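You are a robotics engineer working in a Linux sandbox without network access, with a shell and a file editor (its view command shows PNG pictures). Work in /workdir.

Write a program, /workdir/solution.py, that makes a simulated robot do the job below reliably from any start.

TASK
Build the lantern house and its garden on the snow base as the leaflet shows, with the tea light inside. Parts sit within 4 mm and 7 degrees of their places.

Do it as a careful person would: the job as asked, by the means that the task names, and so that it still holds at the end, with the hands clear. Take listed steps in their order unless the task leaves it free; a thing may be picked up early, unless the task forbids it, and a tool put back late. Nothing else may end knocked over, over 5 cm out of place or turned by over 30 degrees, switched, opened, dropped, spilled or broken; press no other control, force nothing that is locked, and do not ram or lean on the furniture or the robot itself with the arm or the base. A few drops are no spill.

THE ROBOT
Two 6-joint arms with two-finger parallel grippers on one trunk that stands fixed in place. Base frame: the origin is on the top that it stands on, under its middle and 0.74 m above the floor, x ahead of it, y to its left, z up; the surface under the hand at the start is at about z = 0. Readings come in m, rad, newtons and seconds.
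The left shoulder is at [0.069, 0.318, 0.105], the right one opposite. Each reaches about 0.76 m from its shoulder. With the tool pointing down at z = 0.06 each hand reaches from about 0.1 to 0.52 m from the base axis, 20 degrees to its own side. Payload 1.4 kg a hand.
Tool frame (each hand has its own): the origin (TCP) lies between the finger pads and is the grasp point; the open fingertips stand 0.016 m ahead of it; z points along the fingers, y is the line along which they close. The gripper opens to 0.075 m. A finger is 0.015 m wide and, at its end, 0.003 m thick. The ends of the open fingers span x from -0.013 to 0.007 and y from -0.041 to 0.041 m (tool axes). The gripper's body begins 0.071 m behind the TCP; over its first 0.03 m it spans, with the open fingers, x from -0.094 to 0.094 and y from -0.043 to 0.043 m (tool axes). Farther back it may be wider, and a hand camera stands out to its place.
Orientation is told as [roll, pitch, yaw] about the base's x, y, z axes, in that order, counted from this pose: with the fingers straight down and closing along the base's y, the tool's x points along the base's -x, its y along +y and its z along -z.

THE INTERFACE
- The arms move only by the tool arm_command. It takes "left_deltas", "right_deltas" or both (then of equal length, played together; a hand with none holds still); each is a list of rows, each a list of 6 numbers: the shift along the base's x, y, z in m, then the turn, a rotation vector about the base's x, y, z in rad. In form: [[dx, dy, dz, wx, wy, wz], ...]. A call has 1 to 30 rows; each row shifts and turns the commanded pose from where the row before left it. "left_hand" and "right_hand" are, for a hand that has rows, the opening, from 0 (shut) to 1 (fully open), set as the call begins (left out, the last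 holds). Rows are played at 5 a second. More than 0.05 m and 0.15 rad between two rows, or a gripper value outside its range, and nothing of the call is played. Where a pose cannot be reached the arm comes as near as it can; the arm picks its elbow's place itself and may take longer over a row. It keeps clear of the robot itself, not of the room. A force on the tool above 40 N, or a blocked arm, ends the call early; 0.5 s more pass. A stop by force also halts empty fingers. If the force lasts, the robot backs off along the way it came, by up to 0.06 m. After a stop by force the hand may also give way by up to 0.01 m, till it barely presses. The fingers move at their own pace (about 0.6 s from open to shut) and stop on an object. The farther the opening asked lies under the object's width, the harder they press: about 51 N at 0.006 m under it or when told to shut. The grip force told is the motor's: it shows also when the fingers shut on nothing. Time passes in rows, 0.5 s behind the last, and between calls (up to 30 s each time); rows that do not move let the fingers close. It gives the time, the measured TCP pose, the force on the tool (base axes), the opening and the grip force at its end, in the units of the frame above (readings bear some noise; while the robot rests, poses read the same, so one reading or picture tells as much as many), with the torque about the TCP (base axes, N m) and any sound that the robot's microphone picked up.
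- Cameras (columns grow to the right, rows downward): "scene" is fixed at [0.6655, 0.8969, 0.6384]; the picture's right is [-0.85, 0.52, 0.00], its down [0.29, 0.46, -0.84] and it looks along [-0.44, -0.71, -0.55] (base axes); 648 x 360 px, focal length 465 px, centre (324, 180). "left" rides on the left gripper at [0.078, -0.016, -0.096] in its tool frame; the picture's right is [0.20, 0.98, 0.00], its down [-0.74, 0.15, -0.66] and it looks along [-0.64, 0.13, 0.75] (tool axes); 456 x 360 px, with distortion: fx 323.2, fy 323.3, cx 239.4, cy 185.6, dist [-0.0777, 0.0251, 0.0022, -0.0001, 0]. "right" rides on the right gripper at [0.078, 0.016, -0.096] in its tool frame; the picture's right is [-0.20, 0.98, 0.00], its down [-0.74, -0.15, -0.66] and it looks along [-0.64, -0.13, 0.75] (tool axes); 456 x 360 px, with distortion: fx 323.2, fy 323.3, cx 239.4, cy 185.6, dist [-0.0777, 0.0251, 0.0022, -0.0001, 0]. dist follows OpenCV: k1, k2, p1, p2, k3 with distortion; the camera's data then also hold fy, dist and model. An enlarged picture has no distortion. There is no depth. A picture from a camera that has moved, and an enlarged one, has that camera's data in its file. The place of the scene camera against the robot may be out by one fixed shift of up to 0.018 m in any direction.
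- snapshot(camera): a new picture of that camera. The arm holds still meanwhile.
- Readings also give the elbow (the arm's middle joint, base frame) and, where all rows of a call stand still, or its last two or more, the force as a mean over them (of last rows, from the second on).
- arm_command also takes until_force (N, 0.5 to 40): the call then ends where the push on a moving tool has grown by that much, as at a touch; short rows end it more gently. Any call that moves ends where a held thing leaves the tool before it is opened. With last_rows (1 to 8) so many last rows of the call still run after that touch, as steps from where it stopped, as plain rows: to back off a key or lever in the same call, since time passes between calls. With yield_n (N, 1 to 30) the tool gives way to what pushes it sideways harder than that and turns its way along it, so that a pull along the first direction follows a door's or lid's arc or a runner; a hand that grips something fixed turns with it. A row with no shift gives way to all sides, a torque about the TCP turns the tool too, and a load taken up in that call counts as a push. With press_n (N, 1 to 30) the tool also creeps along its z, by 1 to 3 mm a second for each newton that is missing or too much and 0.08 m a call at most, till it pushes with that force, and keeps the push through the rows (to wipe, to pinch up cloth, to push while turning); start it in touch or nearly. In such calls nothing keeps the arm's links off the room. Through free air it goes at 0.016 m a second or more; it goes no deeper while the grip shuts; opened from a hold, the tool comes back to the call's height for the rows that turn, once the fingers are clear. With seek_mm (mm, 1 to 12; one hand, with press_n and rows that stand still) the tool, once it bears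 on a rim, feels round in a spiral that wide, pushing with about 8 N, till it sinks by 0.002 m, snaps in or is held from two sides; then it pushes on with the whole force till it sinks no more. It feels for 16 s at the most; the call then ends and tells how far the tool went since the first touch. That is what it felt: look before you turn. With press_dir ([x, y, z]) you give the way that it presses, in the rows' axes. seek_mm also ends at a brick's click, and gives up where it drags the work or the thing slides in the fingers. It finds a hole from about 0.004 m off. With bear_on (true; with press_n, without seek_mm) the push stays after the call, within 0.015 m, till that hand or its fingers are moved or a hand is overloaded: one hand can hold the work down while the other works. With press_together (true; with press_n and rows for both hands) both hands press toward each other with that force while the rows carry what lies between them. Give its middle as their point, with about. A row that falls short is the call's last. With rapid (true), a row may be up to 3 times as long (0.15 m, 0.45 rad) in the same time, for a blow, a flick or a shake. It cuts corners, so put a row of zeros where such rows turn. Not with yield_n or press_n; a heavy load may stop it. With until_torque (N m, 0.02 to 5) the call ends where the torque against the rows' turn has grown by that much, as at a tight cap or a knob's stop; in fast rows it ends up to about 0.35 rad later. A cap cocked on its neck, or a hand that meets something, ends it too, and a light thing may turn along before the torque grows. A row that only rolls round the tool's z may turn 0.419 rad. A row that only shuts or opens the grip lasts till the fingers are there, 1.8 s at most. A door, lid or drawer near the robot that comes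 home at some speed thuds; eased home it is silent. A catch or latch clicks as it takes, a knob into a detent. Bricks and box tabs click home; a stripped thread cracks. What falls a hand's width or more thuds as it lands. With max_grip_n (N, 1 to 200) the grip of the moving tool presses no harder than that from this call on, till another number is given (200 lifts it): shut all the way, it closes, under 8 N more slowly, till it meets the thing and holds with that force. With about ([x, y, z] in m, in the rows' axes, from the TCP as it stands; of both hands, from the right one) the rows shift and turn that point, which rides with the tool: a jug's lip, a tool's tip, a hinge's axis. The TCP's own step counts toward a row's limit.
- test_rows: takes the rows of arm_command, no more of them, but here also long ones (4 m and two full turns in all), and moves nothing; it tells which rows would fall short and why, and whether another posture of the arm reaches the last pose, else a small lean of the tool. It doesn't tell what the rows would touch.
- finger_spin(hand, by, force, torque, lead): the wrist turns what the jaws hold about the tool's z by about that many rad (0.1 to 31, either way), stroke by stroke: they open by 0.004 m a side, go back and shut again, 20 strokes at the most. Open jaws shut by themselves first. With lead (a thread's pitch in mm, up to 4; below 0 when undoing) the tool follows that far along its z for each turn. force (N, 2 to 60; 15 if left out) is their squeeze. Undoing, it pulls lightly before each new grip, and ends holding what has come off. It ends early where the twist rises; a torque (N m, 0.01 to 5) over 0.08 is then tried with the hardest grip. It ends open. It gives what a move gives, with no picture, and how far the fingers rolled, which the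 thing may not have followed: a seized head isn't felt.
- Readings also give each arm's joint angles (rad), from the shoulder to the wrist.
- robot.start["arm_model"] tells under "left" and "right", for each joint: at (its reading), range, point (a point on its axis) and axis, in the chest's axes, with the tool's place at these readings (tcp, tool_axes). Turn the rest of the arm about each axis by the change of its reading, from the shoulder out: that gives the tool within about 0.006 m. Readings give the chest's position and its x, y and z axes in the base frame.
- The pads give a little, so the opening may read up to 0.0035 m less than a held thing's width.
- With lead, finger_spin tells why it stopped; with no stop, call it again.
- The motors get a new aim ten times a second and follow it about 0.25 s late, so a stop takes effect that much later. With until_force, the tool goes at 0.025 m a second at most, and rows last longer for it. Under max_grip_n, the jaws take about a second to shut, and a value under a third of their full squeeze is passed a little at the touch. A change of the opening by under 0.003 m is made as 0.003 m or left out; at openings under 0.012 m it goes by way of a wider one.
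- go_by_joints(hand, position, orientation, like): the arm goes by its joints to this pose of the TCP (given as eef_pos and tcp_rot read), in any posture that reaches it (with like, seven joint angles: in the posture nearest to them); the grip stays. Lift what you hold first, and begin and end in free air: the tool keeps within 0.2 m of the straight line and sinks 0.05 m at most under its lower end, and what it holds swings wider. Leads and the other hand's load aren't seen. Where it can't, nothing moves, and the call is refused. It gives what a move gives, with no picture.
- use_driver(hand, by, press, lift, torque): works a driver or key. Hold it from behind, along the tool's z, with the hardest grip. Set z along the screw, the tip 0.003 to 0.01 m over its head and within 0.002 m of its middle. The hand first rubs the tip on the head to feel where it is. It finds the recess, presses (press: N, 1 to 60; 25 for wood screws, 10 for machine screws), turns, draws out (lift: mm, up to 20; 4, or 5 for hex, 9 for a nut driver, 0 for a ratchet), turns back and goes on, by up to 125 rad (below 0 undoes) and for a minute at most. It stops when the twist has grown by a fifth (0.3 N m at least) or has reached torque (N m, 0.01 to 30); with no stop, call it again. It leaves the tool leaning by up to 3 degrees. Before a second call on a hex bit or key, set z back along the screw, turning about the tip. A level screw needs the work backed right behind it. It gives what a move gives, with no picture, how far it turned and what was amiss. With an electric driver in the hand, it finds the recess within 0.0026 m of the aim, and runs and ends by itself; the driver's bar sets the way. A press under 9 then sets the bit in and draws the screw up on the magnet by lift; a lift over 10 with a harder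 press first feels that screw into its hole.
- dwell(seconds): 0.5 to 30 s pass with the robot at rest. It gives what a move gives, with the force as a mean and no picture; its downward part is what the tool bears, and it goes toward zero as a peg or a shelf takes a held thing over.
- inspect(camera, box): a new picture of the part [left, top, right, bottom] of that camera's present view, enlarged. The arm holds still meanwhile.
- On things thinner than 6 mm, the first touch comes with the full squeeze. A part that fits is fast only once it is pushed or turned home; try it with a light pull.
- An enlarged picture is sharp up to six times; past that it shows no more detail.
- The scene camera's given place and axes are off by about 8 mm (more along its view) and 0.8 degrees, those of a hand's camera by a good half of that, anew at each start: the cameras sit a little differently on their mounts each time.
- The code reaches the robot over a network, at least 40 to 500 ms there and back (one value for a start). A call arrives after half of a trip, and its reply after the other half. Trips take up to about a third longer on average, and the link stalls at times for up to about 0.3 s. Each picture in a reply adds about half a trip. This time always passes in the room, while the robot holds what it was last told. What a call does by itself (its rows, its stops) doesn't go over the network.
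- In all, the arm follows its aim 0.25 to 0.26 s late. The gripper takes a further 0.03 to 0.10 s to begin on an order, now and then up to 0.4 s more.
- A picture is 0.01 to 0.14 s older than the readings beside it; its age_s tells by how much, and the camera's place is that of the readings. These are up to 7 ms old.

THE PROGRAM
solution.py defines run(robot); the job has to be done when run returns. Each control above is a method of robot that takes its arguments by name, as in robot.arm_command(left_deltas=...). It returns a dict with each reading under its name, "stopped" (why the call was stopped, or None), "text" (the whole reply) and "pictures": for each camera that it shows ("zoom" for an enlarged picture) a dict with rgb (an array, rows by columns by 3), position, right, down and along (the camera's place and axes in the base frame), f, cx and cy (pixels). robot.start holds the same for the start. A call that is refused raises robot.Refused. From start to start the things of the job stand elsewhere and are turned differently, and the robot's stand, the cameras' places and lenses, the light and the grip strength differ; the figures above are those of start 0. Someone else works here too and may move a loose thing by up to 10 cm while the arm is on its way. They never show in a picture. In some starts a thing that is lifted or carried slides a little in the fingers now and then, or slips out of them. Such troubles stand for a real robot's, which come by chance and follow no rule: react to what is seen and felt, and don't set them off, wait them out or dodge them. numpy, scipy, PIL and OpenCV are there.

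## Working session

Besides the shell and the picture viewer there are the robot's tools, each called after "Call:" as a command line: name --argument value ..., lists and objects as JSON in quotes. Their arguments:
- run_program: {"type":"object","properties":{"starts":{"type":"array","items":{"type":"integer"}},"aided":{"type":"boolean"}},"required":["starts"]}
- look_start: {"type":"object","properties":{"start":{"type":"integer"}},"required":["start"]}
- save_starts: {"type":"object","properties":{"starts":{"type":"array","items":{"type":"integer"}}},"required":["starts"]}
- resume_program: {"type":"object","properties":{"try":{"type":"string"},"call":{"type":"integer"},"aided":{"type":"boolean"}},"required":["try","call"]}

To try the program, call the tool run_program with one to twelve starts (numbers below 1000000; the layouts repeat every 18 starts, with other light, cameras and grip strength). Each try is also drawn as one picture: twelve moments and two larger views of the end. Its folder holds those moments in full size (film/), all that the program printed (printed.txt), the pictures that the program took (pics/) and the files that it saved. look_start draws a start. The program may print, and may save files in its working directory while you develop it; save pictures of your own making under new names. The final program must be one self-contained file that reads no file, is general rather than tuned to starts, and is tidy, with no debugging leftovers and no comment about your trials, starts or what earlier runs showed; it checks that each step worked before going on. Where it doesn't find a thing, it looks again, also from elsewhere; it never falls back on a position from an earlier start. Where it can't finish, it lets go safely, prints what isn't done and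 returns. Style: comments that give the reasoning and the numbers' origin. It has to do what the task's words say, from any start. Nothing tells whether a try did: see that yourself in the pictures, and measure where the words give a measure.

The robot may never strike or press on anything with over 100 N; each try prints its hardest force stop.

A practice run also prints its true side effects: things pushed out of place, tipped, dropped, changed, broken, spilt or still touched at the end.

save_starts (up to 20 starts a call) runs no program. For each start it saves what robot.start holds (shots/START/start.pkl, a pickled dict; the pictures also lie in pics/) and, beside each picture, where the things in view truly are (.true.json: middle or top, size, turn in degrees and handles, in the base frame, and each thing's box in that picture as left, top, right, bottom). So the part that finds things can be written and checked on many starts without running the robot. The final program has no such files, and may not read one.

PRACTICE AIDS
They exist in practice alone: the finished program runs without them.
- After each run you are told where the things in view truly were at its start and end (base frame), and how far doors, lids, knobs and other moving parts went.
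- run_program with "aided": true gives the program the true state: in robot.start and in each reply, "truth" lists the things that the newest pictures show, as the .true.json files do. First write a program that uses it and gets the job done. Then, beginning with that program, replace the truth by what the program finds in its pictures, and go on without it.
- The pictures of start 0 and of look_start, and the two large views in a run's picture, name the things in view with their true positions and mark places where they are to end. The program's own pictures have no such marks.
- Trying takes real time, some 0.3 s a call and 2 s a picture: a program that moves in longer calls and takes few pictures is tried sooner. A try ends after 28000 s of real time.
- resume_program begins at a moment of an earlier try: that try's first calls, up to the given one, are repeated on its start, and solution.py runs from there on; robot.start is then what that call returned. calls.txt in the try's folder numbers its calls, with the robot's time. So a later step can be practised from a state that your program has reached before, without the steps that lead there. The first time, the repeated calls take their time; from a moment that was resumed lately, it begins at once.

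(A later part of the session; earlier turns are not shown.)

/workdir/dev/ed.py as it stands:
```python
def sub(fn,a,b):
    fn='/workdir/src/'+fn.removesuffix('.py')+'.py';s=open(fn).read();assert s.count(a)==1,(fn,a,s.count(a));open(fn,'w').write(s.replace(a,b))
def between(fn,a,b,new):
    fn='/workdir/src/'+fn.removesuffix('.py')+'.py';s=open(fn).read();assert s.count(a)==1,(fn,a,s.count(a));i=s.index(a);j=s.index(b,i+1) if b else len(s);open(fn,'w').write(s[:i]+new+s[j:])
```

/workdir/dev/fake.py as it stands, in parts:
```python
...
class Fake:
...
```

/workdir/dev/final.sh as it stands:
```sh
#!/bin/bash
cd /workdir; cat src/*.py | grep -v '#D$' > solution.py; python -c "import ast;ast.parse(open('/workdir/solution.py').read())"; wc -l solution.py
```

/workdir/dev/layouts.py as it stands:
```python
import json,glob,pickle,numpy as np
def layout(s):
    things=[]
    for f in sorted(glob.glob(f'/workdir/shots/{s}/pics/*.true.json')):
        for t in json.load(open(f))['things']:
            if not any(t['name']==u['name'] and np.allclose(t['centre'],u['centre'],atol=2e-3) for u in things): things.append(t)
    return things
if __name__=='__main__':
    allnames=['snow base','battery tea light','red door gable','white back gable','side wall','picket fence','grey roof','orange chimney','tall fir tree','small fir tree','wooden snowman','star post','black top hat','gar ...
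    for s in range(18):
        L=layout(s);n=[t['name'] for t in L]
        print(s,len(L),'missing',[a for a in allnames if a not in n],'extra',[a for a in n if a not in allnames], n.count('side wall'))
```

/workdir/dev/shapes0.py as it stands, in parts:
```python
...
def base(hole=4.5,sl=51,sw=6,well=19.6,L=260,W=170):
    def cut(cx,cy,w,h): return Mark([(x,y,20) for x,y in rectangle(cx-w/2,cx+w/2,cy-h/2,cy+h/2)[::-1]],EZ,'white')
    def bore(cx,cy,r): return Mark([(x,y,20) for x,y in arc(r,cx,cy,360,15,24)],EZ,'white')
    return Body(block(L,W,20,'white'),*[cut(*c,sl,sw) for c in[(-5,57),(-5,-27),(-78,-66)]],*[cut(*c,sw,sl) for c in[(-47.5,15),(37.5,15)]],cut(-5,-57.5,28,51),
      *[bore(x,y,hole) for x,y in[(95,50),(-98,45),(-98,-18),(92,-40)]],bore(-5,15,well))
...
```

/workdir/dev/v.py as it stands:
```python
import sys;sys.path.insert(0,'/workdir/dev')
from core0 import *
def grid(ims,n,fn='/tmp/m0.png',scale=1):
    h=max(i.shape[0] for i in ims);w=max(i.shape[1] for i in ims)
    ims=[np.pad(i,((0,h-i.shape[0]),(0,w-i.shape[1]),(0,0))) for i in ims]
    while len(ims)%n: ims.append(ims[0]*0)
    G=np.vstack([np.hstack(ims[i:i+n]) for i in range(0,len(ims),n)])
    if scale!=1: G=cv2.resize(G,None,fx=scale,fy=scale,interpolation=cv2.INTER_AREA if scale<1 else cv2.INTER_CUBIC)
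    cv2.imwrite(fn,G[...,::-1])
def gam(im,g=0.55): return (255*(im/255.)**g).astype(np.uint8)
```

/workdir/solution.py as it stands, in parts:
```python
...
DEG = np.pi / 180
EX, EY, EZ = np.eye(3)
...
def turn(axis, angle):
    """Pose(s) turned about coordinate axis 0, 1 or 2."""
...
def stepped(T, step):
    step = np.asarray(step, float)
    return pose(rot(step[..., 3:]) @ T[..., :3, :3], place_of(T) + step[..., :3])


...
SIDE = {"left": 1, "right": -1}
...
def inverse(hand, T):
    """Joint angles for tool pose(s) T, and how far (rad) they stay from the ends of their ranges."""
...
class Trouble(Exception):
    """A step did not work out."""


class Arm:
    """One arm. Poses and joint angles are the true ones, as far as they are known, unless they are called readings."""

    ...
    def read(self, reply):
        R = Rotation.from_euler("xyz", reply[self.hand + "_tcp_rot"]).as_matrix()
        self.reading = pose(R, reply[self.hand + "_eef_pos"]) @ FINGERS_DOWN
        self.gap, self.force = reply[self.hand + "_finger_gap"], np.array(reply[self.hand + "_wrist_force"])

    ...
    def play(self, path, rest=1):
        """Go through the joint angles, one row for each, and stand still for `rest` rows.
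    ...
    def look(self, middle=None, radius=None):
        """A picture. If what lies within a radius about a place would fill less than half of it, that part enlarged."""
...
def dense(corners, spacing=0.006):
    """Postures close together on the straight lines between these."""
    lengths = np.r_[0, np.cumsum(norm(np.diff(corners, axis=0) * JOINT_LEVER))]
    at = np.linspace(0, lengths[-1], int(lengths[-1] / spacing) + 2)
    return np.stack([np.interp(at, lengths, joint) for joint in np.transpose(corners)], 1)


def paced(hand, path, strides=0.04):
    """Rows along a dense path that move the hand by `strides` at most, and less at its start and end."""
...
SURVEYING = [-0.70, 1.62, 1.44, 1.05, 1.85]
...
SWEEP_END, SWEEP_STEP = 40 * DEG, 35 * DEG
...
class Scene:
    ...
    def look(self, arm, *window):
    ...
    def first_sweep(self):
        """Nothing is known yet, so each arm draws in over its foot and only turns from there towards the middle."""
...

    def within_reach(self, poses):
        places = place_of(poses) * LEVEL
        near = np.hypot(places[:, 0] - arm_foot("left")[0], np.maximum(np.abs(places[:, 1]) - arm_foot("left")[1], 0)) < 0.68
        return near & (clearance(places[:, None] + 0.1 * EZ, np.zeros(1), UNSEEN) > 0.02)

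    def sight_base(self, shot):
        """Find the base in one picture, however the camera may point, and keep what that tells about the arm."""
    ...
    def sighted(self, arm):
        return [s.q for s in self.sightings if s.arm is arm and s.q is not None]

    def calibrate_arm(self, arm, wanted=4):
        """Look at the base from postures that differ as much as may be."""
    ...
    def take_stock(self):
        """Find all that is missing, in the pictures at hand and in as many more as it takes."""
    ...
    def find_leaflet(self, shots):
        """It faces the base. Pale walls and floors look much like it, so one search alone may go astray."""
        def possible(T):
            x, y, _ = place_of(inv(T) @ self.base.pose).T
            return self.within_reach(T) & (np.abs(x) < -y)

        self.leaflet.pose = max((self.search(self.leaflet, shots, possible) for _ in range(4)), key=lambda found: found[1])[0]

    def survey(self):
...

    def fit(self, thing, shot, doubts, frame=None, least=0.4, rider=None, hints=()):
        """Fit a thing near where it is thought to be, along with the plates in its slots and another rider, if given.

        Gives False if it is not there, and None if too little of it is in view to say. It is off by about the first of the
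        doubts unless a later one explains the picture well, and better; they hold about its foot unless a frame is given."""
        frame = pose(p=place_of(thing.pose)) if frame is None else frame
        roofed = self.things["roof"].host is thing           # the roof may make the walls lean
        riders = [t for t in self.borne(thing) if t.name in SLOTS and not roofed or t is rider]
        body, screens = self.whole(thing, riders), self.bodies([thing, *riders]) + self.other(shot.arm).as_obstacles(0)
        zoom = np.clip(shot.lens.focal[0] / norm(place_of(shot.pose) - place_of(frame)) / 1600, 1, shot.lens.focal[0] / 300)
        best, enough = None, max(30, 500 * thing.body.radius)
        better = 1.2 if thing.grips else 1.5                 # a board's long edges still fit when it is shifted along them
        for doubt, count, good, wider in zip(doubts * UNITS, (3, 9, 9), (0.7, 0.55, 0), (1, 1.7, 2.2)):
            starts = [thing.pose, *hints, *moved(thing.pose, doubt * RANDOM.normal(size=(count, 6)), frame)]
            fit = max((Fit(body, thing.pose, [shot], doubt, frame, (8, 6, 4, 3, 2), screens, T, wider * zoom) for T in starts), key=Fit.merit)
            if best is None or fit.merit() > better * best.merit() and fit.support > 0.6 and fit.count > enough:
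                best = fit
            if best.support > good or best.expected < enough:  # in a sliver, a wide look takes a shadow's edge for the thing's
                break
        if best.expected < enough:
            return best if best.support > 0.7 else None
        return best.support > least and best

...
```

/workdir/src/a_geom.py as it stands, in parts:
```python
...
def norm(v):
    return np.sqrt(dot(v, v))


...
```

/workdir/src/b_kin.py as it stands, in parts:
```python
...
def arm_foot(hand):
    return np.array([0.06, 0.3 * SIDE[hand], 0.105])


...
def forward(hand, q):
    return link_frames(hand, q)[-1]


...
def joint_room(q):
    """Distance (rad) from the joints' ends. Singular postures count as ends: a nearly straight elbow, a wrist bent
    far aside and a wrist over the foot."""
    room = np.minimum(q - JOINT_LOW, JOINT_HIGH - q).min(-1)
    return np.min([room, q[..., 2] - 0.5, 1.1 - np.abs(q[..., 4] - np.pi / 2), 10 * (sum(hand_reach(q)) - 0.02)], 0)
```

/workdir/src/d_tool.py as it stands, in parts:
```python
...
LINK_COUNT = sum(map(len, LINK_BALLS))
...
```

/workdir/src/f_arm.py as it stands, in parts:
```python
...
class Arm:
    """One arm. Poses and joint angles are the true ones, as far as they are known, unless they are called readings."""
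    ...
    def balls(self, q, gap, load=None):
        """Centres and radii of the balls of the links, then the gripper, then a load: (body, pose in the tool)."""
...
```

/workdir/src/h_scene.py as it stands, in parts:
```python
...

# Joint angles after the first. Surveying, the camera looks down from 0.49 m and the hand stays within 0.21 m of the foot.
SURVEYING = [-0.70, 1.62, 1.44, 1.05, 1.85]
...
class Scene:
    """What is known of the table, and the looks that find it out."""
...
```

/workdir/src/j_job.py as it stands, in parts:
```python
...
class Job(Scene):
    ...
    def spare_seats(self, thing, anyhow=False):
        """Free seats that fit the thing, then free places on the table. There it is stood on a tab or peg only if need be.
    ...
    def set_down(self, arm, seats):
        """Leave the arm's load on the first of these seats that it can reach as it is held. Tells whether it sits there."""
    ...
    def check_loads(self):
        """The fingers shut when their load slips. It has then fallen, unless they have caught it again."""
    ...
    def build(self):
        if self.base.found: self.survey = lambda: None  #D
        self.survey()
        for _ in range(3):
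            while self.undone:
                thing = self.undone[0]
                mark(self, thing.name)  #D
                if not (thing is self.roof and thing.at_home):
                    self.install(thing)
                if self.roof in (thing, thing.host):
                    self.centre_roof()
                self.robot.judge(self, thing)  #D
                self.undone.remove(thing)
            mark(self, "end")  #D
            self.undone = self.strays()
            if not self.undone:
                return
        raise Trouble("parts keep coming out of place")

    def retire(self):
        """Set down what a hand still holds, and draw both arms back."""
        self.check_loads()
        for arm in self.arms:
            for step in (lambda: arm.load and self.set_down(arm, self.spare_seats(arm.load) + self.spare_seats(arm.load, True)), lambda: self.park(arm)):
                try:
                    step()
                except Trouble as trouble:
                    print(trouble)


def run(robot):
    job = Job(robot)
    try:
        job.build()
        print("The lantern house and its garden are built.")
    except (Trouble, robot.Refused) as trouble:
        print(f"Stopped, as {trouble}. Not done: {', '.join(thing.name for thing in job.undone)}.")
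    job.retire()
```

```bash
cd /workdir && sed -n 1800,1935p solution.py; echo .......; sed -n 2160,2250p solution.py
```

```text
def eased(arm, tools, most):
    """These poses, leant outward by up to `most` where the wrist would otherwise be near its stop."""
    axis = np.cross(unit((place_of(tools) - arm_foot(arm.hand)) * LEVEL), EZ)
    options = np.stack([stepped(tools, np.concatenate([0 * axis, share * most * axis], -1)) for share in (0, 0.3, 0.6, 1)])
    best = np.minimum(arm.reach(options)[1], 0.15).argmax(0)
    return np.take_along_axis(options, np.array(best)[None, ..., None, None], 0)[0]


def backed(arm, tools, share=1.0):
    return eased(arm, tools @ shift(z=-share * BACK), share * 0.25)


def raised(arm, tools, aside=np.zeros(3)):
    return eased(arm, pose(p=aside + HOVER * EZ) @ tools, 0.1)


class Holds:
    """The ways in which an arm can hold a thing: tool poses in the thing's frame, by grip and lean, and by turn.

    The shut fingers keep 8 mm from the parts that the thing bears."""

    def __init__(self, arm, thing, borne, obstacles):
        self.arm, self.thing, self.obstacles, self.known = arm, thing, obstacles, {}
        frames, self.widths, tips, price = (np.repeat(x, len(LEANS), 0) for x in zip(*thing.grips))
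        leans = np.tile(LEANS, len(thing.grips))
        self.tools = thing.guises @ (frames @ turn(1, leans) @ FINGERS_DOWN @ pose(p=tips[:, None] * EZ - FINGERTIP))[:, None]
        self.prices = np.zeros(self.tools.shape[:2])
        itself = [(thing.body, np.eye(4), 0)] + [(part.body, T, 8 * MM) for part, T in borne.items()]
        for k, width in enumerate(self.widths):
            balls = tool_balls(arm.hand, width + 2 * MM)
            free = clearance(apply(self.tools[k], balls[:, :3]), balls[:, 3], itself)
            foot = place_of(inv(self.tools[k, 0] @ arm.mount))
            self.prices[k] = price[k] + shortfall(free, 0.3 * MM, 0.6 * MM) + (np.arctan2(norm(foot[:2]), foot[2]) / 0.5) ** 2

    def taking(self):
        """The price of taking the thing with each hold. A poor hold matters less here than in leaving it."""
        T = shift(z=self.thing.sunk_by(self.thing.pose)) @ self.thing.pose
        return station_prices(self.arm, self.thing, T, T @ self.tools, self.widths, 0.5 * self.prices, self.obstacles, np.zeros(3))

    def leaving(self, seat):
        """The price of leaving the thing on the seat with each hold, in the best of its turns. The camera should see it."""
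        if seat not in self.known:
            T = seat.pose
            prices = station_prices(self.arm, self.thing, T, T @ self.tools, self.widths, 1.5 * self.prices, self.obstacles, seat.aside)
            eyes = place_of(T @ self.tools @ self.arm.mount)[np.isfinite(prices)]
            prices[np.isfinite(prices)] += 3 * hidden(eyes, apply(T, self.thing.body.middle[None]) + 0 * eyes, self.obstacles)
            self.known[seat] = np.min([np.roll(prices, k, 1) + price for k, price in enumerate(turning_prices(self.thing, seat))], 0)
        return self.known[seat]

    def beside(self, prices, giver, hold, width):
        """Add to the lowest of these prices what it costs to come in beside the giver's gripper, shut or open, in this hold."""
        gripper = np.vstack([tool_balls(giver.hand, width + more) for more in (0, SPARE)])
        gripper = [(Balls(gripper[:, :3], gripper[:, 3]), hold, 0)]
        totals = np.full_like(prices, np.inf)
        for k in cheapest(prices, 500):
            if prices[k] < totals.min() + 2:
                balls = tool_balls(self.arm.hand, self.widths[k[0]] + SPARE)
                free = clearance(apply(self.tools[k] @ shift(z=np.linspace(0, -BACK, 3)), balls[:, :3]), balls[:, 3], gripper)
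                totals[k] = prices[k] + 8 * shortfall(free.min(), 3 * MM, 0.02)
        return totals

    def passing(self, prices, other, onward):
        """Add what it costs to pass the thing to the other arm and go on from there. That takes long to work out, so it is
        done for the cheapest hold with each grip and with the camera on either side."""
        totals, kinds = np.full_like(prices, np.inf), np.arange(len(prices))[:, None] // (len(LEANS) // 2)
        for kind in np.unique(kinds):
            for k in cheapest(np.where(kinds == kind, prices, np.inf), 1):
                totals[k] = prices[k] + other.beside(onward, self.arm, self.tools[k], self.widths[k[0]]).min()
        return totals


def station_prices(arm, thing, T, tools, widths, prices, obstacles, aside):
    """Add to these prices what it costs to take the thing from pose T with each tool pose, or to leave it there.

    The fingers are tried shut as well as open, since a neighbour may stand between them."""
    reach = norm((place_of(tools) - arm_foot(arm.hand))[..., :2])
    prices = prices + (np.pi - tilt_of(tools)) ** 2 + (reach / 0.55) ** 4
    rooms, free = np.ones_like(prices), np.ones_like(prices)
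    itself = [(thing.body, T, -4 * MM)]
    for way, spare, more in ((lambda x: x, SPARE, []), (lambda x: shift(z=LIFT) @ x, SPARE, []),
                             (lambda x: raised(arm, x, aside), SPARE, []), (lambda x: backed(arm, x, 0.5), SPARE, itself),
                             (lambda x: backed(arm, x), SPARE, itself), (lambda x: x, 0, [])):
        for width in np.unique(widths):
            k = np.nonzero(np.isfinite(prices) & (rooms > 0.04) & (free > 2 * MM) & (widths == width)[:, None])
            if len(k[0]):
                q, room = arm.reach(way(tools[k]))
                rooms[k] = np.minimum(rooms[k], room)
                have, low = gaps(arm, q, obstacles + more, width + spare)
                level = np.abs(tools[k][:, 2, 1]) < 0.1      # fingers that close along the table may touch it
                free[k] = np.min([free[k], have.min(1), low + 3 * MM * level], 0)
    return prices + 3 * shortfall(rooms, 0.04, 0.3) + 4 * shortfall(free, 2 * MM, 0.01)


def turning_prices(thing, seat):
    """What it costs to leave a thing on the seat in each of its guises: one that looks the wrong way is taken once more."""
    angle = np.abs(yaw_of(thing.guises))
    return np.where(angle > 1e-3, 8 + 3 * angle, 0) * (thing.has_face and seat is thing.home)


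def meeting(giver, taker, hold):
    """Joint angles at which one arm can hold out its load and the other take it with this hold, or None.

    Few poses suit both wrists, so the best of many are shaken about and sifted again."""
    grips = {giver: inv(giver.arm.load.on_host), taker: hold}
    T = pose(Rotation.random(20000, RANDOM).as_matrix(), RANDOM.uniform(*MEETING_ROOM, (20000, 3)))
    for size in (0.3, 0.2, 0.1, 0):
        room = np.min([each.arm.reach(T @ grip @ shift(z=-back))[1] for each, grip in grips.items() for back in (0, BACK)], 0)
        order = np.argsort((np.pi - tilt_of(T @ hold)) ** 2 + 5 * T[:, 2, 3] - 15 * np.minimum(room, 0.3))[:500]
        T = np.repeat(T[order], 10, 0) if size else T[order[room[order] > 0.1]]
        T = stepped(T, RANDOM.normal(size=(len(T), 6)) * size * np.repeat([0.2, 1], 3))
        T[:, :3, 3] = np.clip(place_of(T), *MEETING_ROOM)
    postures = [each.arm.reach(T @ grip)[0] for each, grip in grips.items()]
    free = np.min([gaps(each.arm, q, each.obstacles, FULL_GAP, each.arm.cargo())[0].min(1) for each, q in zip(grips, postures)], 0)
    for giving, taking in zip(*(q[free > TRAVEL_GAP] for q in postures)):
        (a, a_radii), (b, b_radii) = giver.arm.balls(giving, FULL_GAP), taker.arm.balls(taking, FULL_GAP)
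        apart = cdist(a, b) - a_radii[:, None] - b_radii
        if min(apart[:LINK_COUNT].min(), apart[:, :LINK_COUNT].min()) > 0.03:
            return giving


# ---------------------------------------------------------------- seating a part

# A chamfer of 1.2 mm leads a tab or peg in, and the hand lands to about 0.7 mm. A picture tells a seat's place as well
# as that across the line of sight, but worse along it, so the other arm watches from the side. Then the part is dabbed
# onto its seat, each time where the mouth is now likeliest to be, till it sinks.
LEAD_IN, TOUCH = 1.2 * MM, 0.6 * MM
DAB_HEIGHT, DAB_DEPTH = 4 * MM, 5.5 * MM                 # the arm gives 2 mm a newton, so a dab that misses presses with 2 N


def blur(shot, fit, frame, doubt):
    """The covariance, about the frame, of a fitted pose, or the given doubt where there is no fit.

    An outline that is a little off changes the size, and so the distance that the thing seems to have."""
    if not fit:
        return np.diag((doubt * UNITS) ** 2)
.......
            good = self.job.examine(self.thing) and self.thing.within(self.seat, 3 * MM, 5.5 * DEG)
        if not good or self.caught():
            return False
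        if self.thing.has_face and self.seat is self.thing.home:
            self.job.sight_face(self.thing)
            if abs(self.thing.miss(self.seat)[5]) > 4 * DEG:
                return False
        self.thing.on_host = self.seat.on_host @ (np.eye(4) if self.seat is self.thing.home else self.guise)
        return True


# ---------------------------------------------------------------- building

FRONT = -EY


class Job(Scene):
    def __init__(self, robot):
        super().__init__(robot)
        self.parts = [thing for thing in self.things.values() if thing.grips]
        self.undone, self.roof = list(self.parts), self.things["roof"]

    def spare_seats(self, thing, anyhow=False):
        """Free seats that fit the thing, then free places on the table. There it is stood on a tab or peg only if need be.

        The table's edges are not known, but it surely reaches from one thing on it to another."""
        others = [t for t in self.things.values() if t.placed and t is not thing]
        places = np.array([place_of(t.pose) for t in others if t.grips])
        seats = [seat for seat in thing.spares if norm(places - place_of(seat.pose)).min() > 0.015]
        feet = [arm_foot(hand) for hand in HANDS]
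        fixed = [(MAST, np.eye(4), 0.03), (STAND, self.leaflet.pose, 0.03)] + [(FOOT, foot_pose(hand), 0.03) for hand in HANDS]
        for rest in thing.rests[bool(thing.spares) and not anyhow:]:
            ends, (share, yaw, luck) = RANDOM.choice([place_of(t.pose) for t in others] + feet, (2, 1000)), RANDOM.random((3, 1000))
            x, y, _ = (ends[0] + share[:, None] * (ends[1] - ends[0])).T
            poses = standing(x, y, 0, 2 * np.pi * yaw) @ pose(p=-apply(rest, thing.body.middle[None])[0] * LEVEL) @ rest
            room = clearance(apply(poses, thing.body.dots), np.zeros(len(thing.body.dots)), fixed + self.bodies([thing]), 0.07)
            prices = 0.05 * cdist(place_of(poses), feet).max(1) + 0.02 * luck - room
            seats += [Seat(None, poses[k]) for k in np.argsort(prices) if room[k] > 0.02][:24]
        return seats

    def holds_on(self, thing):
        borne = self.borne(thing)
        return {arm: Holds(arm, thing, borne, self.obstacles(arm, [thing], alone=True)) for arm in self.arms}

    def ways_home(self, thing, holds, taking):
        """Given what it costs the arms to take each hold: rows of the prices in all, the arm, and the seat that it goes to.

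        Where it is dear to go straight home, the thing may be left on a spare seat, from which either arm can take it anew."""
        ways = [(prices + holds[arm].leaving(thing.home), arm, thing.home) for arm, prices in taking.items()]
        if min(prices.min() for prices, _, _ in ways) > 2 * RELAY:
            for seat in (seat for seat in self.spare_seats(thing) if tilt_of(seat.pose) < 1):
                onward = RELAY + min((each.leaving(seat) + each.leaving(thing.home)).min() for each in holds.values())
                ways += [(prices + holds[arm].leaving(seat) + onward, arm, seat) for arm, prices in taking.items()]
        return ways

    def plan(self, thing, arms):
        """The cheapest arm and hold (tool pose in the thing, width) with which to take the thing. Sets its target.

        A hand that picks up a fallen thing would meet the table in standing it up, so the thing is to change hands. In a
        tight corner no hold may allow that; then any will do, to lay it where there is more room."""
        holds = self.holds_on(thing)
        taking = {arm: holds[arm].taking() for arm in arms}
        ways = self.ways_home(thing, holds, taking) if tilt_of(thing.pose) < 1 else []
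        for arm in [] if any(np.isfinite(way[0]).any() for way in ways) else arms:
            onward = np.min([way[0] for way in self.ways_home(thing, holds, {self.other(arm): 0})], 0)
            passing = holds[arm].passing(taking[arm], holds[self.other(arm)], onward)
            ways.append((np.minimum(passing, taking[arm] + 10 * RELAY), arm, None))
        prices, arm, thing.target = min(ways, key=lambda way: way[0].min())
        for k in cheapest(prices, 1):
            return arm, holds[arm].tools[k], holds[arm].widths[k[0]]
        if not thing.host:
            thing.lose()                                     # it may not lie as it is thought to
        raise Trouble(f"there is no hold on the {thing.name}")

    def plan_passing(self, giver):
        """The other arm's hold on the giver's load, its width, the seat that it goes to, and the giver's joint angles."""
        thing, taker, holds = giver.load, self.other(giver), self.holds_on(giver.load)
        ways = self.ways_home(thing, holds, {taker: 0})
        prices = holds[taker].beside(np.min([way[0] for way in ways], 0), giver, inv(thing.on_host), giver.load_width)
        for k in cheapest(prices, 12):
            q = meeting(holds[giver], holds[taker], holds[taker].tools[k])
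            if q is not None:
                return holds[taker].tools[k], holds[taker].widths[k[0]], min(ways, key=lambda way: way[0][k])[2], q
        raise Trouble(f"the {thing.name} cannot be handed over as it is held")

    def sight(self, thing, shot):
        """Make sure of a thing that is to be taken, of the board that it stands in and of its loose neighbours."""
        if not shot:
            raise Trouble(f"there is no view of the {thing.name}")
        if thing.host and self.track(thing.root, shot, FLAT) is False:
            self.give_up(thing.root)
```

```bash
cd /workdir && cp -r src /tmp/src_054 && cat dev/ed.py && grep -n "force" src/*.py | grep -v '#D$' ; grep -n "first_sweep\|SWEEP_STEP\|SWEEP_END" -r src dev/*.py | head -20; grep -n "except" src/*.py; sed -n '/def survey/,/take_stock()/p' src/h_scene.py; cat dev/common.py
```

```text
def sub(fn,a,b):
    fn='/workdir/src/'+fn.removesuffix('.py')+'.py';s=open(fn).read();assert s.count(a)==1,(fn,a,s.count(a));open(fn,'w').write(s.replace(a,b))
def between(fn,a,b,new):
    fn='/workdir/src/'+fn.removesuffix('.py')+'.py';s=open(fn).read();assert s.count(a)==1,(fn,a,s.count(a));i=s.index(a);j=s.index(b,i+1) if b else len(s);open(fn,'w').write(s[:i]+new+s[j:])
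src/f_arm.py:83:        self.gap, self.force = reply[self.hand + "_finger_gap"], np.array(reply[self.hand + "_wrist_force"])
src/h_scene.py:8:SWEEP_END, SWEEP_STEP = 40 * DEG, 35 * DEG
src/h_scene.py:112:    def first_sweep(self):
src/h_scene.py:120:            for swing in np.linspace(start, SWEEP_END, int(np.ceil((SWEEP_END - start) / SWEEP_STEP)) + 1):
src/h_scene.py:280:        self.first_sweep()
dev/d1.py:3:R=Fake(n);sc=Scene(R);P=true_poses(layout(n));sc.first_sweep();sc.base.pose=P['base'];sc.leaflet.pose=P['leaflet']
dev/fake.py:20:    R=Fake(n);t=time.time();sc=Scene(R);P=true_poses(layout(n));sc.first_sweep();sc.base.pose=P['base'];sc.leaflet.pose=P['leaflet']
src/j_job.py:402:        except Trouble:
src/j_job.py:426:        except Trouble:
src/j_job.py:468:        except Trouble:
src/j_job.py:494:            except Trouble as trouble:
src/j_job.py:554:            except Trouble as trouble:
src/j_job.py:601:                except Trouble as trouble:
src/j_job.py:610:    except (Trouble, robot.Refused) as trouble:
    def survey(self):
        self.first_sweep()
        for shot in self.shots:
            self.sight_base(shot)
        if not self.base.found:
            raise Trouble("the base is nowhere to be seen")
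        self.find_leaflet([shot for shot in self.shots if self.sighted(shot.arm)])
        for arm in self.arms:
            self.calibrate_arm(arm)
        self.find_leaflet(self.shots)
        if not self.leaflet.found:
            raise Trouble("the leaflet is nowhere to be seen")
        self.take_stock()


import pickle, time, traceback
np.set_printoptions(precision=4,suppress=True,linewidth=170,legacy='1.25')
NAMES={'snow base':'base','battery tea light':'tea light','red door gable':'red gable','white back gable':'white gable','picket fence':'fence','grey roof':'roof','orange chimney':'chimney','tall fir tree':'tall tree','small fir tree':'small tree','wooden snowman':'snowman','star post':'star','black top hat':'hat','garden block':'garden block','wall block':'rack','lantern house leaflet':'leaflet','side wall':'wall'}
def pack(s): return (s.rgb.astype(np.uint8),s.lens.focal,s.lens.centre,s.lens.distortion,s.pose,s.blind.astype(np.uint8),s.arm.hand,s.q,s.gap,s.reading,getattr(s,'fits',[]))
class Spy:
    def __init__(s,robot): s.r=robot;s.start=robot.start;s.Refused=robot.Refused;s.truth={};s.n=0;s.log=[];s.seen={};s.done={};s.current=None;s.damaged=None;s.note(robot.start)
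    def note(s,r):
        for x in r.get('truth',[]):
            k=NAMES.get(x['name'],x['name'])
            s.truth[k]=[y for y in r['truth'] if y['name']==x['name']]
        sc=s.__dict__.get('sc')
        if sc is None: return
        for x in r.get('truth',[]):
            k=NAMES.get(x['name'],x['name']);c=np.array(x['centre']);held=[a.load.name for a in sc.arms if a.load]
            if k=='wall':
                if not s.done.get('right wall'): continue
                k=min(('left wall','right wall'),key=lambda n:norm(place_of(sc.things[n].home.pose)-c))
            if k in held or k not in sc.things or (k==s.current and k not in s.seen): s.seen.pop(k,None);continue
            if k in s.seen and (norm(c-s.seen[k][0])>0.0025 or abs(x['tilt']-s.seen[k][1])>3):
                print('  WATCH',s.n+1,k,s.seen[k],'->',c,x['tilt'],x['yaw'])
                if s.done.get(k) and norm(c-s.done[k])>0.008: s.damaged=k
                s.seen[k]=(c,x['tilt'])
            s.seen.setdefault(k,(c,x['tilt']))
    def compare(s,se):
        try:
            th,sc=se.thing,se.job;b=s.truth['base'][0];B=standing(*b['centre'][:2],0,b['yaw']*DEG);G=B@inv(sc.base.pose)
            g=apply(G@th.pose,(th.body.middle*[0,0,1])[None])[0];S=(G@se.seat.pose)[:3,:3]
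            x=min(s.truth['wall' if 'wall' in th.name else th.name],key=lambda x:norm(x['centre']-g))
            print('   = foot',(se.foot()/MM).round(1),'true-est',((x['centre']-g)@S/MM).round(),'tilt',x['tilt'],round(tilt_of(th.pose)/DEG,1))
        except KeyError: pass
    def brief(s): return [l for l in s.last['text'].splitlines() if not l.startswith(('left','right','time','chest'))]
    def judge(s,sc,thing):
        try:
            b=s.truth['base'][0];B=standing(*b['centre'][:2],0,b['yaw']*DEG);G=B@inv(sc.base.pose)@thing.home.pose
            g=apply(G,(thing.body.middle*[0,0,1])[None])[0]
            x=min(s.truth['wall' if 'wall' in thing.name else thing.name],key=lambda x:norm(x['centre']-g))
            s.done[thing.name]=list(x['centre']);s.seen[thing.name]=(np.array(x['centre']),x['tilt'])
            print('  TRUE',((x['centre']-g)@B[:3,:3]/MM).round(),'foot',x['foot_top_z'][0],'tilt',x['tilt'],'yaw',round(wrap(x['yaw']*DEG-yaw_of(G))/DEG),'base',b['centre'][:2],b['yaw'])
        except KeyError: pass
    def __getattr__(s,k):
        def f(**kw):
            r=getattr(s.r,k)(**kw);s.note(r);s.last=r;s.n+=1
            s.log.append((k,kw,{a:b for a,b in r.items() if a!='pictures'}))
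            if k=='arm_command' and 'seek_mm' not in kw and (r['stopped'] or 'reach' in r['text']):print('  !',s.n,r['stopped'],[l[:200] for l in r['text'].splitlines() if 'reach' in l])
            if s.damaged and not globals().get('GO_ON'): raise RuntimeError('damaged '+s.damaged)
            if s.n-s.__dict__.get('since',s.n)>300: raise RuntimeError('too long')
            return r
        return f
import base64,zlib
def state_of(sc):
    name=lambda h:None if h is None else getattr(h,'name',None) or h.hand
    arms=[{k:(v.__dict__ if k=='lens' else name(v) if k=='load' else v) for k,v in a.__dict__.items() if k!='robot'} for a in sc.arms]
    things={k:(name(t.host),t.on_host) for k,t in sc.things.items()};targets={k:([t.home]+t.spares).index(t.target) for k,t in sc.things.items() if t.target in [t.home]+t.spares[:4] and t.target and t.target.host}
    return copy.deepcopy(dict(undone=[t.name for t in sc.undone],arms=arms,things=things,targets=targets,parking=[sc.parking[a] for a in sc.arms],n=sc.robot.n,truth=sc.robot.truth,extra={k:v for k,v in sc.__dict__.items() if k in('notes',)}))
def restore(cls,robot,d):
    sc=cls.__new__(cls);sc.robot=robot;sc.things=kit();sc.base,sc.leaflet=sc.things['base'],sc.things['leaflet'];sc.shots,sc.sightings,sc.arms=[],[],[]
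    for x in d['arms']:
        a=Arm.__new__(Arm);a.__dict__.update(x);a.robot=robot;a.lens=Lens.__new__(Lens);a.lens.__dict__.update(x['lens']);a.load=x['load'] and sc.things[x['load']];a.load_width=x.get('load_width',0.005);a.refused=x.get('refused',[]);a.slipped=False;a.trail=x.get('trail',[]);sc.arms.append(a)
    by={**sc.things,**{a.hand:a for a in sc.arms},None:None}
    for k,(h,T) in d['things'].items(): sc.things[k].host,sc.things[k].on_host=by[h],T
    for k,t in sc.things.items(): t.target=([t.home]+t.spares)[d.get('targets',{}).get(k,0)]
    sc.parking=dict(zip(sc.arms,d['parking']));robot.n=d['n'];robot.truth=d['truth'];sc.__dict__.update(d['extra'])
    sc.roof=sc.things['roof'];sc.parts=[t for t in sc.things.values() if t.grips];sc.undone=[sc.things[k] for k in d['undone']] if 'undone' in d else [t for t in sc.parts if not t.at_home]
    return sc
MARKS={}
def mark(sc,label):
    key=label
    while key in MARKS: key+='+'
    MARKS[key]=state_of(sc);sc.robot.current=label if label in sc.things else sc.robot.current;print('# mark',label,sc.robot.n,round(time.process_time()),__import__('resource').getrusage(0).ru_maxrss//1024)
    if label in sc.things or label=='end': sc.robot.since=sc.robot.n
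def unblob(b): return pickle.loads(zlib.decompress(base64.b64decode(b)))
ALL=[]
_look=Scene.look
def _keep(sc,*a):
    ALL.append(_look(sc,*a))
    for k,x in enumerate(ALL):
        if type(x) is not tuple and x not in sc.shots: ALL[k]=pack(x)
    return ALL[-1]
Scene.look=_keep
def harness(robot,body):
    import sys,io
    real=sys.stdout;sys.stdout=open('log.txt','w',buffering=1)
    robot=Spy(robot);t=time.process_time()
    if 'BLOB' in globals(): sc=restore(Job,robot,unblob(BLOB))
    else: sc=Job(robot);sc.robot=robot
    n0=robot.n;robot.sc=sc
    try: body(sc)
    except Trouble as e: print('TROUBLE',e)
    except Exception: print(traceback.format_exc()[-700:])
    print('cpu',round(time.process_time()-t),'calls',robot.n,'pics',len(ALL),'MB',__import__('resource').getrusage(0).ru_maxrss//1024)
    pickle.dump(([s if type(s) is tuple else pack(s) for s in ALL],[('none',{},{})]*n0+robot.log,{k:t.pose for k,t in sc.things.items() if t.found},[(a.errors,a.nominal_mount) for a in sc.arms]),open('out.pkl','wb'))
    pickle.dump(MARKS,open('marks.pkl','wb'))
    sys.stdout.close();sys.stdout=real;print(''.join(l[:150] for l in open('log.txt').readlines()[-2:]))
```

```bash
cd /workdir/dev && python - <<'E'
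from ed import *
sub('f_arm','''        self.gap, self.force = reply[self.hand + "_finger_gap"], np.array(reply[self.hand + "_wrist_force"])
''','''        self.gap = reply[self.hand + "_finger_gap"]
        self.force = np.array(reply[self.hand + "_wrist_force"])  #D
''')
sub('f_arm','''    """A step did not work out."""
''','''    """A step did not work out."""


SETBACKS = Trouble, ValueError                           # numpy raises the latter where a fit or a search has nothing to go on
''')
sub('h_scene','SWEEP_END, SWEEP_STEP = 40 * DEG, 35 * DEG','SWEEP_END = 40 * DEG')
between('h_scene','    def first_sweep(self):','    def within_reach','''    def sweep(self, arm, start, step, bend):
        """Turn the arm from its first joint's angle `start` towards the middle and look at each step. Gives the pictures."""
        posture, shots = SURVEYING - bend * np.eye(5)[2], []
        for swing in np.linspace(start, SWEEP_END, int(np.ceil((SWEEP_END - start) / step)) + 1):
            arm.play(paced(arm.hand, dense([arm.q, [arm.q[0], *posture], [swing, *posture]])), rest=2)
            shots.append(self.look(arm))
        arm.play(paced(arm.hand, dense([arm.q, [self.parking[arm][0], *posture], self.parking[arm]])), rest=0)
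        return shots

    def find_base(self):
        """Nothing is known yet, so each arm draws in over its foot and only turns from there towards the middle.

        A step is half a picture wide. If the base is not seen, the arms sweep again in smaller steps and look farther out."""
        starts = {arm: arm.q[0] for arm in self.arms}
        for arm in self.arms:
            q = arm.q
            rise = inverse(arm.hand, stepped(arm.pose, np.r_[0.03 * EZ, turn(2, -SIDE[arm.hand] * q[0])[:3, :3] @ EY * -0.12]))[0]
            arm.play(paced(arm.hand, dense([q, rise, [q[0], -0.5, 1.6, 1.3, *q[4:]], [q[0], *SURVEYING]])))
        for step, bend in np.array([(35, 0), (22, 10), (15, 20)]) * DEG:
            for shot in [shot for arm in self.arms for shot in self.sweep(arm, starts[arm], step, bend)]:
                self.sight_base(shot)
            if self.base.found:
                return
        raise Trouble("the base is nowhere to be seen")

''')
between('h_scene','    def survey(self):','    def fit(self','''    def survey(self):
        """The views of the base from all sides also show the leaflet; they are taken anew while anything is amiss."""
        self.find_base()
        self.find_leaflet([shot for shot in self.shots if self.sighted(shot.arm)])
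        for _ in range(3):
            for arm in [arm for arm in self.arms if arm.doubt] or self.arms:
                self.calibrate_arm(arm)
            self.find_leaflet(self.shots)
            if self.leaflet.found and not any(arm.doubt for arm in self.arms):
                break
        if not self.leaflet.found:
            raise Trouble("the leaflet is nowhere to be seen")
        self.take_stock()

''')
s=open('/workdir/src/j_job.py').read()
s=s.replace('except Trouble:','except SETBACKS:').replace('except Trouble as trouble:','except SETBACKS as trouble:').replace('except (Trouble, robot.Refused) as trouble:','except (*SETBACKS, robot.Refused) as trouble:')
open('/workdir/src/j_job.py','w').write(s)
between('j_job','    def retire(self):','def run(robot)','''    def unload(self, arm):
        self.check_loads()
        if arm.load:
            self.set_down(arm, self.spare_seats(arm.load) + self.spare_seats(arm.load, True))

    def retire(self):
        """Set down what a hand still holds, and draw both arms back."""
        for arm in self.arms:
            for step in (self.unload, self.park):
                try:
                    step(arm)
                except SETBACKS as trouble:
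                    print(trouble)


''')
sub('j_job','''                self.undone.remove(thing)
''','''                self.undone.remove(thing)
                print(f"{thing.name}: in place")
''')
E
cd /workdir && dev/final.sh && python - <<'E'
import ast,re,collections
s=open('/workdir/solution.py').read();t=ast.parse(s)
defs=set();
for n in ast.walk(t):
    if isinstance(n,(ast.FunctionDef,ast.ClassDef)): defs.add(n.name)
    if isinstance(n,ast.Name) and isinstance(n.ctx,ast.Store): defs.add(n.id)
    if isinstance(n,ast.Attribute) and isinstance(n.ctx,ast.Store): defs.add(n.attr)
    if isinstance(n,ast.arg): defs.add(n.arg)
    if isinstance(n,ast.alias): defs.add(n.asname or n.name)
uses=collections.Counter()
for n in ast.walk(t):
    if isinstance(n,ast.Name) and isinstance(n.ctx,ast.Load): uses[n.id]+=1
    if isinstance(n,ast.Attribute) and isinstance(n.ctx,ast.Load): uses[n.attr]+=1
print('unused',[d for d in defs if not uses[d]])
import builtins
print('undefined',{n.id for n in ast.walk(t) if isinstance(n,ast.Name) and n.id not in defs and not hasattr(builtins,n.id)})
# per-function unused locals/args
for f in ast.walk(t):
    if isinstance(f,ast.FunctionDef):
        st={n.id for n in ast.walk(f) if isinstance(n,ast.Name) and isinstance(n.ctx,ast.Store)}|{a.arg for a in f.args.args}
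        ld={n.id for n in ast.walk(f) if isinstance(n,ast.Name) and isinstance(n.ctx,ast.Load)}
        u=st-ld-{'_','self'}
        if u: print(f.name,u)
print(max(map(len,s.splitlines())), sum(len(l)>130 for l in s.splitlines()))
E
ls runs/054_start185 runs/054_start185/film; cat dev/fake.py
```

```text
2532 solution.py
unused ['_', 'run']
undefined {'trouble'}
145 23
runs/054_start185:
calls.txt
film
film.png
log.txt
marks.pkl
out.pkl
pics
printed.txt
solution.py

runs/054_start185/film:
00_0s.png
01_39s.png
02_90s.png
03_181s.png
04_271s.png
05_380s.png
06_472s.png
07_655s.png
08_906s.png
09_1124s.png
10_1320s.png
11_1502s.png
# kinematic stand-in, no pictures
from lib import *
class Fake:
    def __init__(s,n):
        s.start=pickle.load(open(f'/workdir/shots/{n}/start.pkl','rb'));s.r=dict(s.start);s.rows=0
        s.T={h:pose(Rotation.from_euler('xyz',s.r[h+'_tcp_rot']).as_matrix(),s.r[h+'_eef_pos'])@FINGERS_DOWN for h in HANDS}
    def arm_command(s,**kw):
        for h in HANDS:
            for row in kw.get(h+'_deltas',[]):
                assert norm(row[:3])<=0.05 and norm(row[3:])<=0.15,row
                s.T[h]=stepped(s.T[h],row);s.rows+=1
            if h+'_hand' in kw:s.r[h+'_finger_gap']=kw[h+'_hand']*0.075
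            s.r[h+'_eef_pos']=s.T[h][:3,3];s.r[h+'_tcp_rot']=Rotation.from_matrix((s.T[h]@FINGERS_DOWN)[:3,:3]).as_euler('xyz')
        s.r['text']='';s.r['stopped']=None;return s.r
    def snapshot(s,camera):
        h=camera;st=s.start;M=inv(pose(Rotation.from_euler('xyz',st[h+'_tcp_rot']).as_matrix(),st[h+'_eef_pos'])@FINGERS_DOWN)@cam_T(st['pictures'][h]);C=s.T[h]@M
        return dict(pictures={h:{**st['pictures'][h],'position':C[:3,3],'right':C[:3,0],'down':C[:3,1],'along':C[:3,2]}})
if __name__=='__main__':
  for n in(0,8,5,16):
    R=Fake(n);t=time.time();sc=Scene(R);P=true_poses(layout(n));sc.first_sweep();sc.base.pose=P['base'];sc.leaflet.pose=P['leaflet']
    def sb(shot): sc.sightings.append(type('S',(),dict(arm=shot.arm,q=shot.q))())
    sc.sight_base=sb;print(n,len(sc.sightings),len(sc.shots),R.rows,round(time.time()-t,1))
    for a in sc.arms: sc.calibrate_arm(a);print(a.hand,len(sc.sighted(a)),R.rows,round(time.time()-t,1),[round(float(norm(place_of(s.pose)-place_of(P['base']))),2) for s in sc.shots[-4:]])
    for k in range(3): sc.look_around(sc.table_points(),sc.shots)
    print([s.arm.hand for s in sc.shots[-3:]],R.rows,round(time.time()-t,1))
```

```bash
cd /workdir/dev && cat lib.py | head -20 && OMP_NUM_THREADS=1 python - <<'E'
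from fake import *
for n in (0,6):
    try: R=Fake(n)
    except Exception as e: print(e);continue
    sc=Scene(R);sc.sight_base=lambda s:None
    rec=[];play=Arm.play
    def p(arm,path,rest=1): rec.append((arm.hand,np.array(path)));play(arm,path,rest)
    Arm.play=p
    try: sc.find_base()
    except Trouble as e: print(e,len(sc.shots),R.rows)
    Arm.play=play
    for bend in (0,10,20):
        a=sc.arms[0];q=np.r_[0,SURVEYING-bend*DEG*np.eye(5)[2]];c,r=a.balls(q,0.075);T=forward('left',q)@a.mount
        print(bend,(norm((c-arm_foot('left'))[:,:2])+r).max().round(3),(c[LINK_COUNT:,2]-r[LINK_COUNT:]).min().round(3),T[:3,2].round(2),T[:3,3].round(2),joint_room(q))
E
```

```text
import sys,pickle,time,glob,os
for _f in sorted(glob.glob('/workdir/src/*.py')): exec(compile(open(_f).read(),_f,'exec'))
sys.path.insert(0,'/workdir/dev')
from v import grid,gam
from layouts import layout
np.set_printoptions(precision=4,suppress=True,linewidth=170)
cam_T=camera_pose
def overlay(pic,body,T,obs=(),s=2,g=0.7,im=None,col=(255,0,255)):
    if im is None: im=cv2.resize(gam(pic.rgb,g),None,fx=s,fy=s,interpolation=cv2.INTER_CUBIC)
    o=Outline(pic,body,T,obs,2);px,cr=o.pixels,o.creases
    for p,c in zip(px,cr): cv2.circle(im,tuple(np.round(((p+.5)*s-.5)*16).astype(int)),12,(0,255,255) if c else col,-1,cv2.LINE_AA,4)
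    return im
NAMES={'snow base':'base','battery tea light':'tea light','red door gable':'red gable','white back gable':'white gable','picket fence':'fence','grey roof':'roof','orange chimney':'chimney','tall fir tree':'tall tree','small fir tree':'small tree','wooden snowman':'snowman','star post':'star','black top hat':'hat','garden block':'garden block','wall block':'rack','lantern house leaflet':'leaflet'}
def true_poses(L):
    P={NAMES[t['name']]:standing(*t['centre'][:2],t['foot_top_z'][0],t['yaw']*DEG) for t in L if t['name'] in NAMES}
    if 'rack' not in P: P['rack']=P['white gable']@spot(0,-105,-6.5)
    for n,y in RACK_SLOTS.items():
        if n not in P: P[n]=P['rack']@spot(0,y,6.5)
    if 'leaflet' not in P: P['leaflet']=standing(0.645,P['base'][1,3],0,-np.pi/2)
    return P
the base is nowhere to be seen 26 504
0 0.231 0.322 [ 0.45  0.13 -0.89] [0.16 0.17 0.48] 0.09600000000000009
10 0.245 0.339 [ 0.59  0.13 -0.79] [0.16 0.17 0.5 ] 0.20900000000000007
20 0.255 0.36 [ 0.72  0.13 -0.68] [0.16 0.17 0.51] 0.20900000000000007
the base is nowhere to be seen 28 527
0 0.231 0.322 [ 0.45  0.13 -0.88] [0.16 0.17 0.48] 0.09600000000000009
10 0.245 0.339 [ 0.6   0.13 -0.79] [0.16 0.17 0.5 ] 0.20900000000000007
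20 0.255 0.36 [ 0.72  0.13 -0.68] [0.16 0.17 0.51] 0.20900000000000007
```

```bash
cd /workdir && sed -i 's/the hand stays within 0.21 m of the foot/the arm stays within 0.23 m of its foot/' src/h_scene.py && dev/final.sh && cp solution.py /workdir/dev/final_055.txt && cat > dev/score.py <<'E'
# usage: python dev/score.py < pasted "truly, at the end" lines
import sys,re,numpy as np
P={'battery tea light':[(-5,15,32,None)],'side wall':[(-47.5,15,47,90),(37.5,15,47,90)],'red door gable':[(-5,-27,70,0)],'white back gable':[(-5,57,70,0)],'picket fence':[(-78,-66,33,0)],'grey roof':[(-5,15,113,0)],'orange chimney':[(-5,15,162,None)],'tall fir tree':[(-98,45,65,None)],'small fir tree':[(95,50,48,None)],'wooden snowman':[(92,-40,48,'f')],'star post':[(-98,-18,67,0)],'black top hat':[(92,-40,86,None)]}
for l in sys.stdin:
    it=re.findall(r'([a-z][a-z ]+?) middle \[([^\]]*)\], turned (-?[\d.]+)',l)
    if not it: continue
    it=[(n.strip(),np.array(eval(p))*1000,float(y)) for n,p,y in it]
    _,b,a=it[0];c,s=np.cos(np.radians(a)),np.sin(np.radians(a));out=[]
    for n,p,y in it[1:]:
        if n not in P: continue
        d=p-b;u=np.array([c*d[0]+s*d[1],-s*d[0]+c*d[1],p[2]]);q=min(P[n],key=lambda q:np.linalg.norm(u-q[:3]))
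        t='' if q[3] is None else '/%d'%((y-a+180)%360-180 if q[3]=='f' else (y-a-q[3]+90)%180-90)
        out.append('%s %.1f%s'%(n.split()[0 if 'fir' in n or 'gable' in n or 'star' in n else -1],np.linalg.norm(u-q[:3]),t))
    print(l.split(':')[0],'|',', '.join(out))
E
```

```text
2532 solution.py
```

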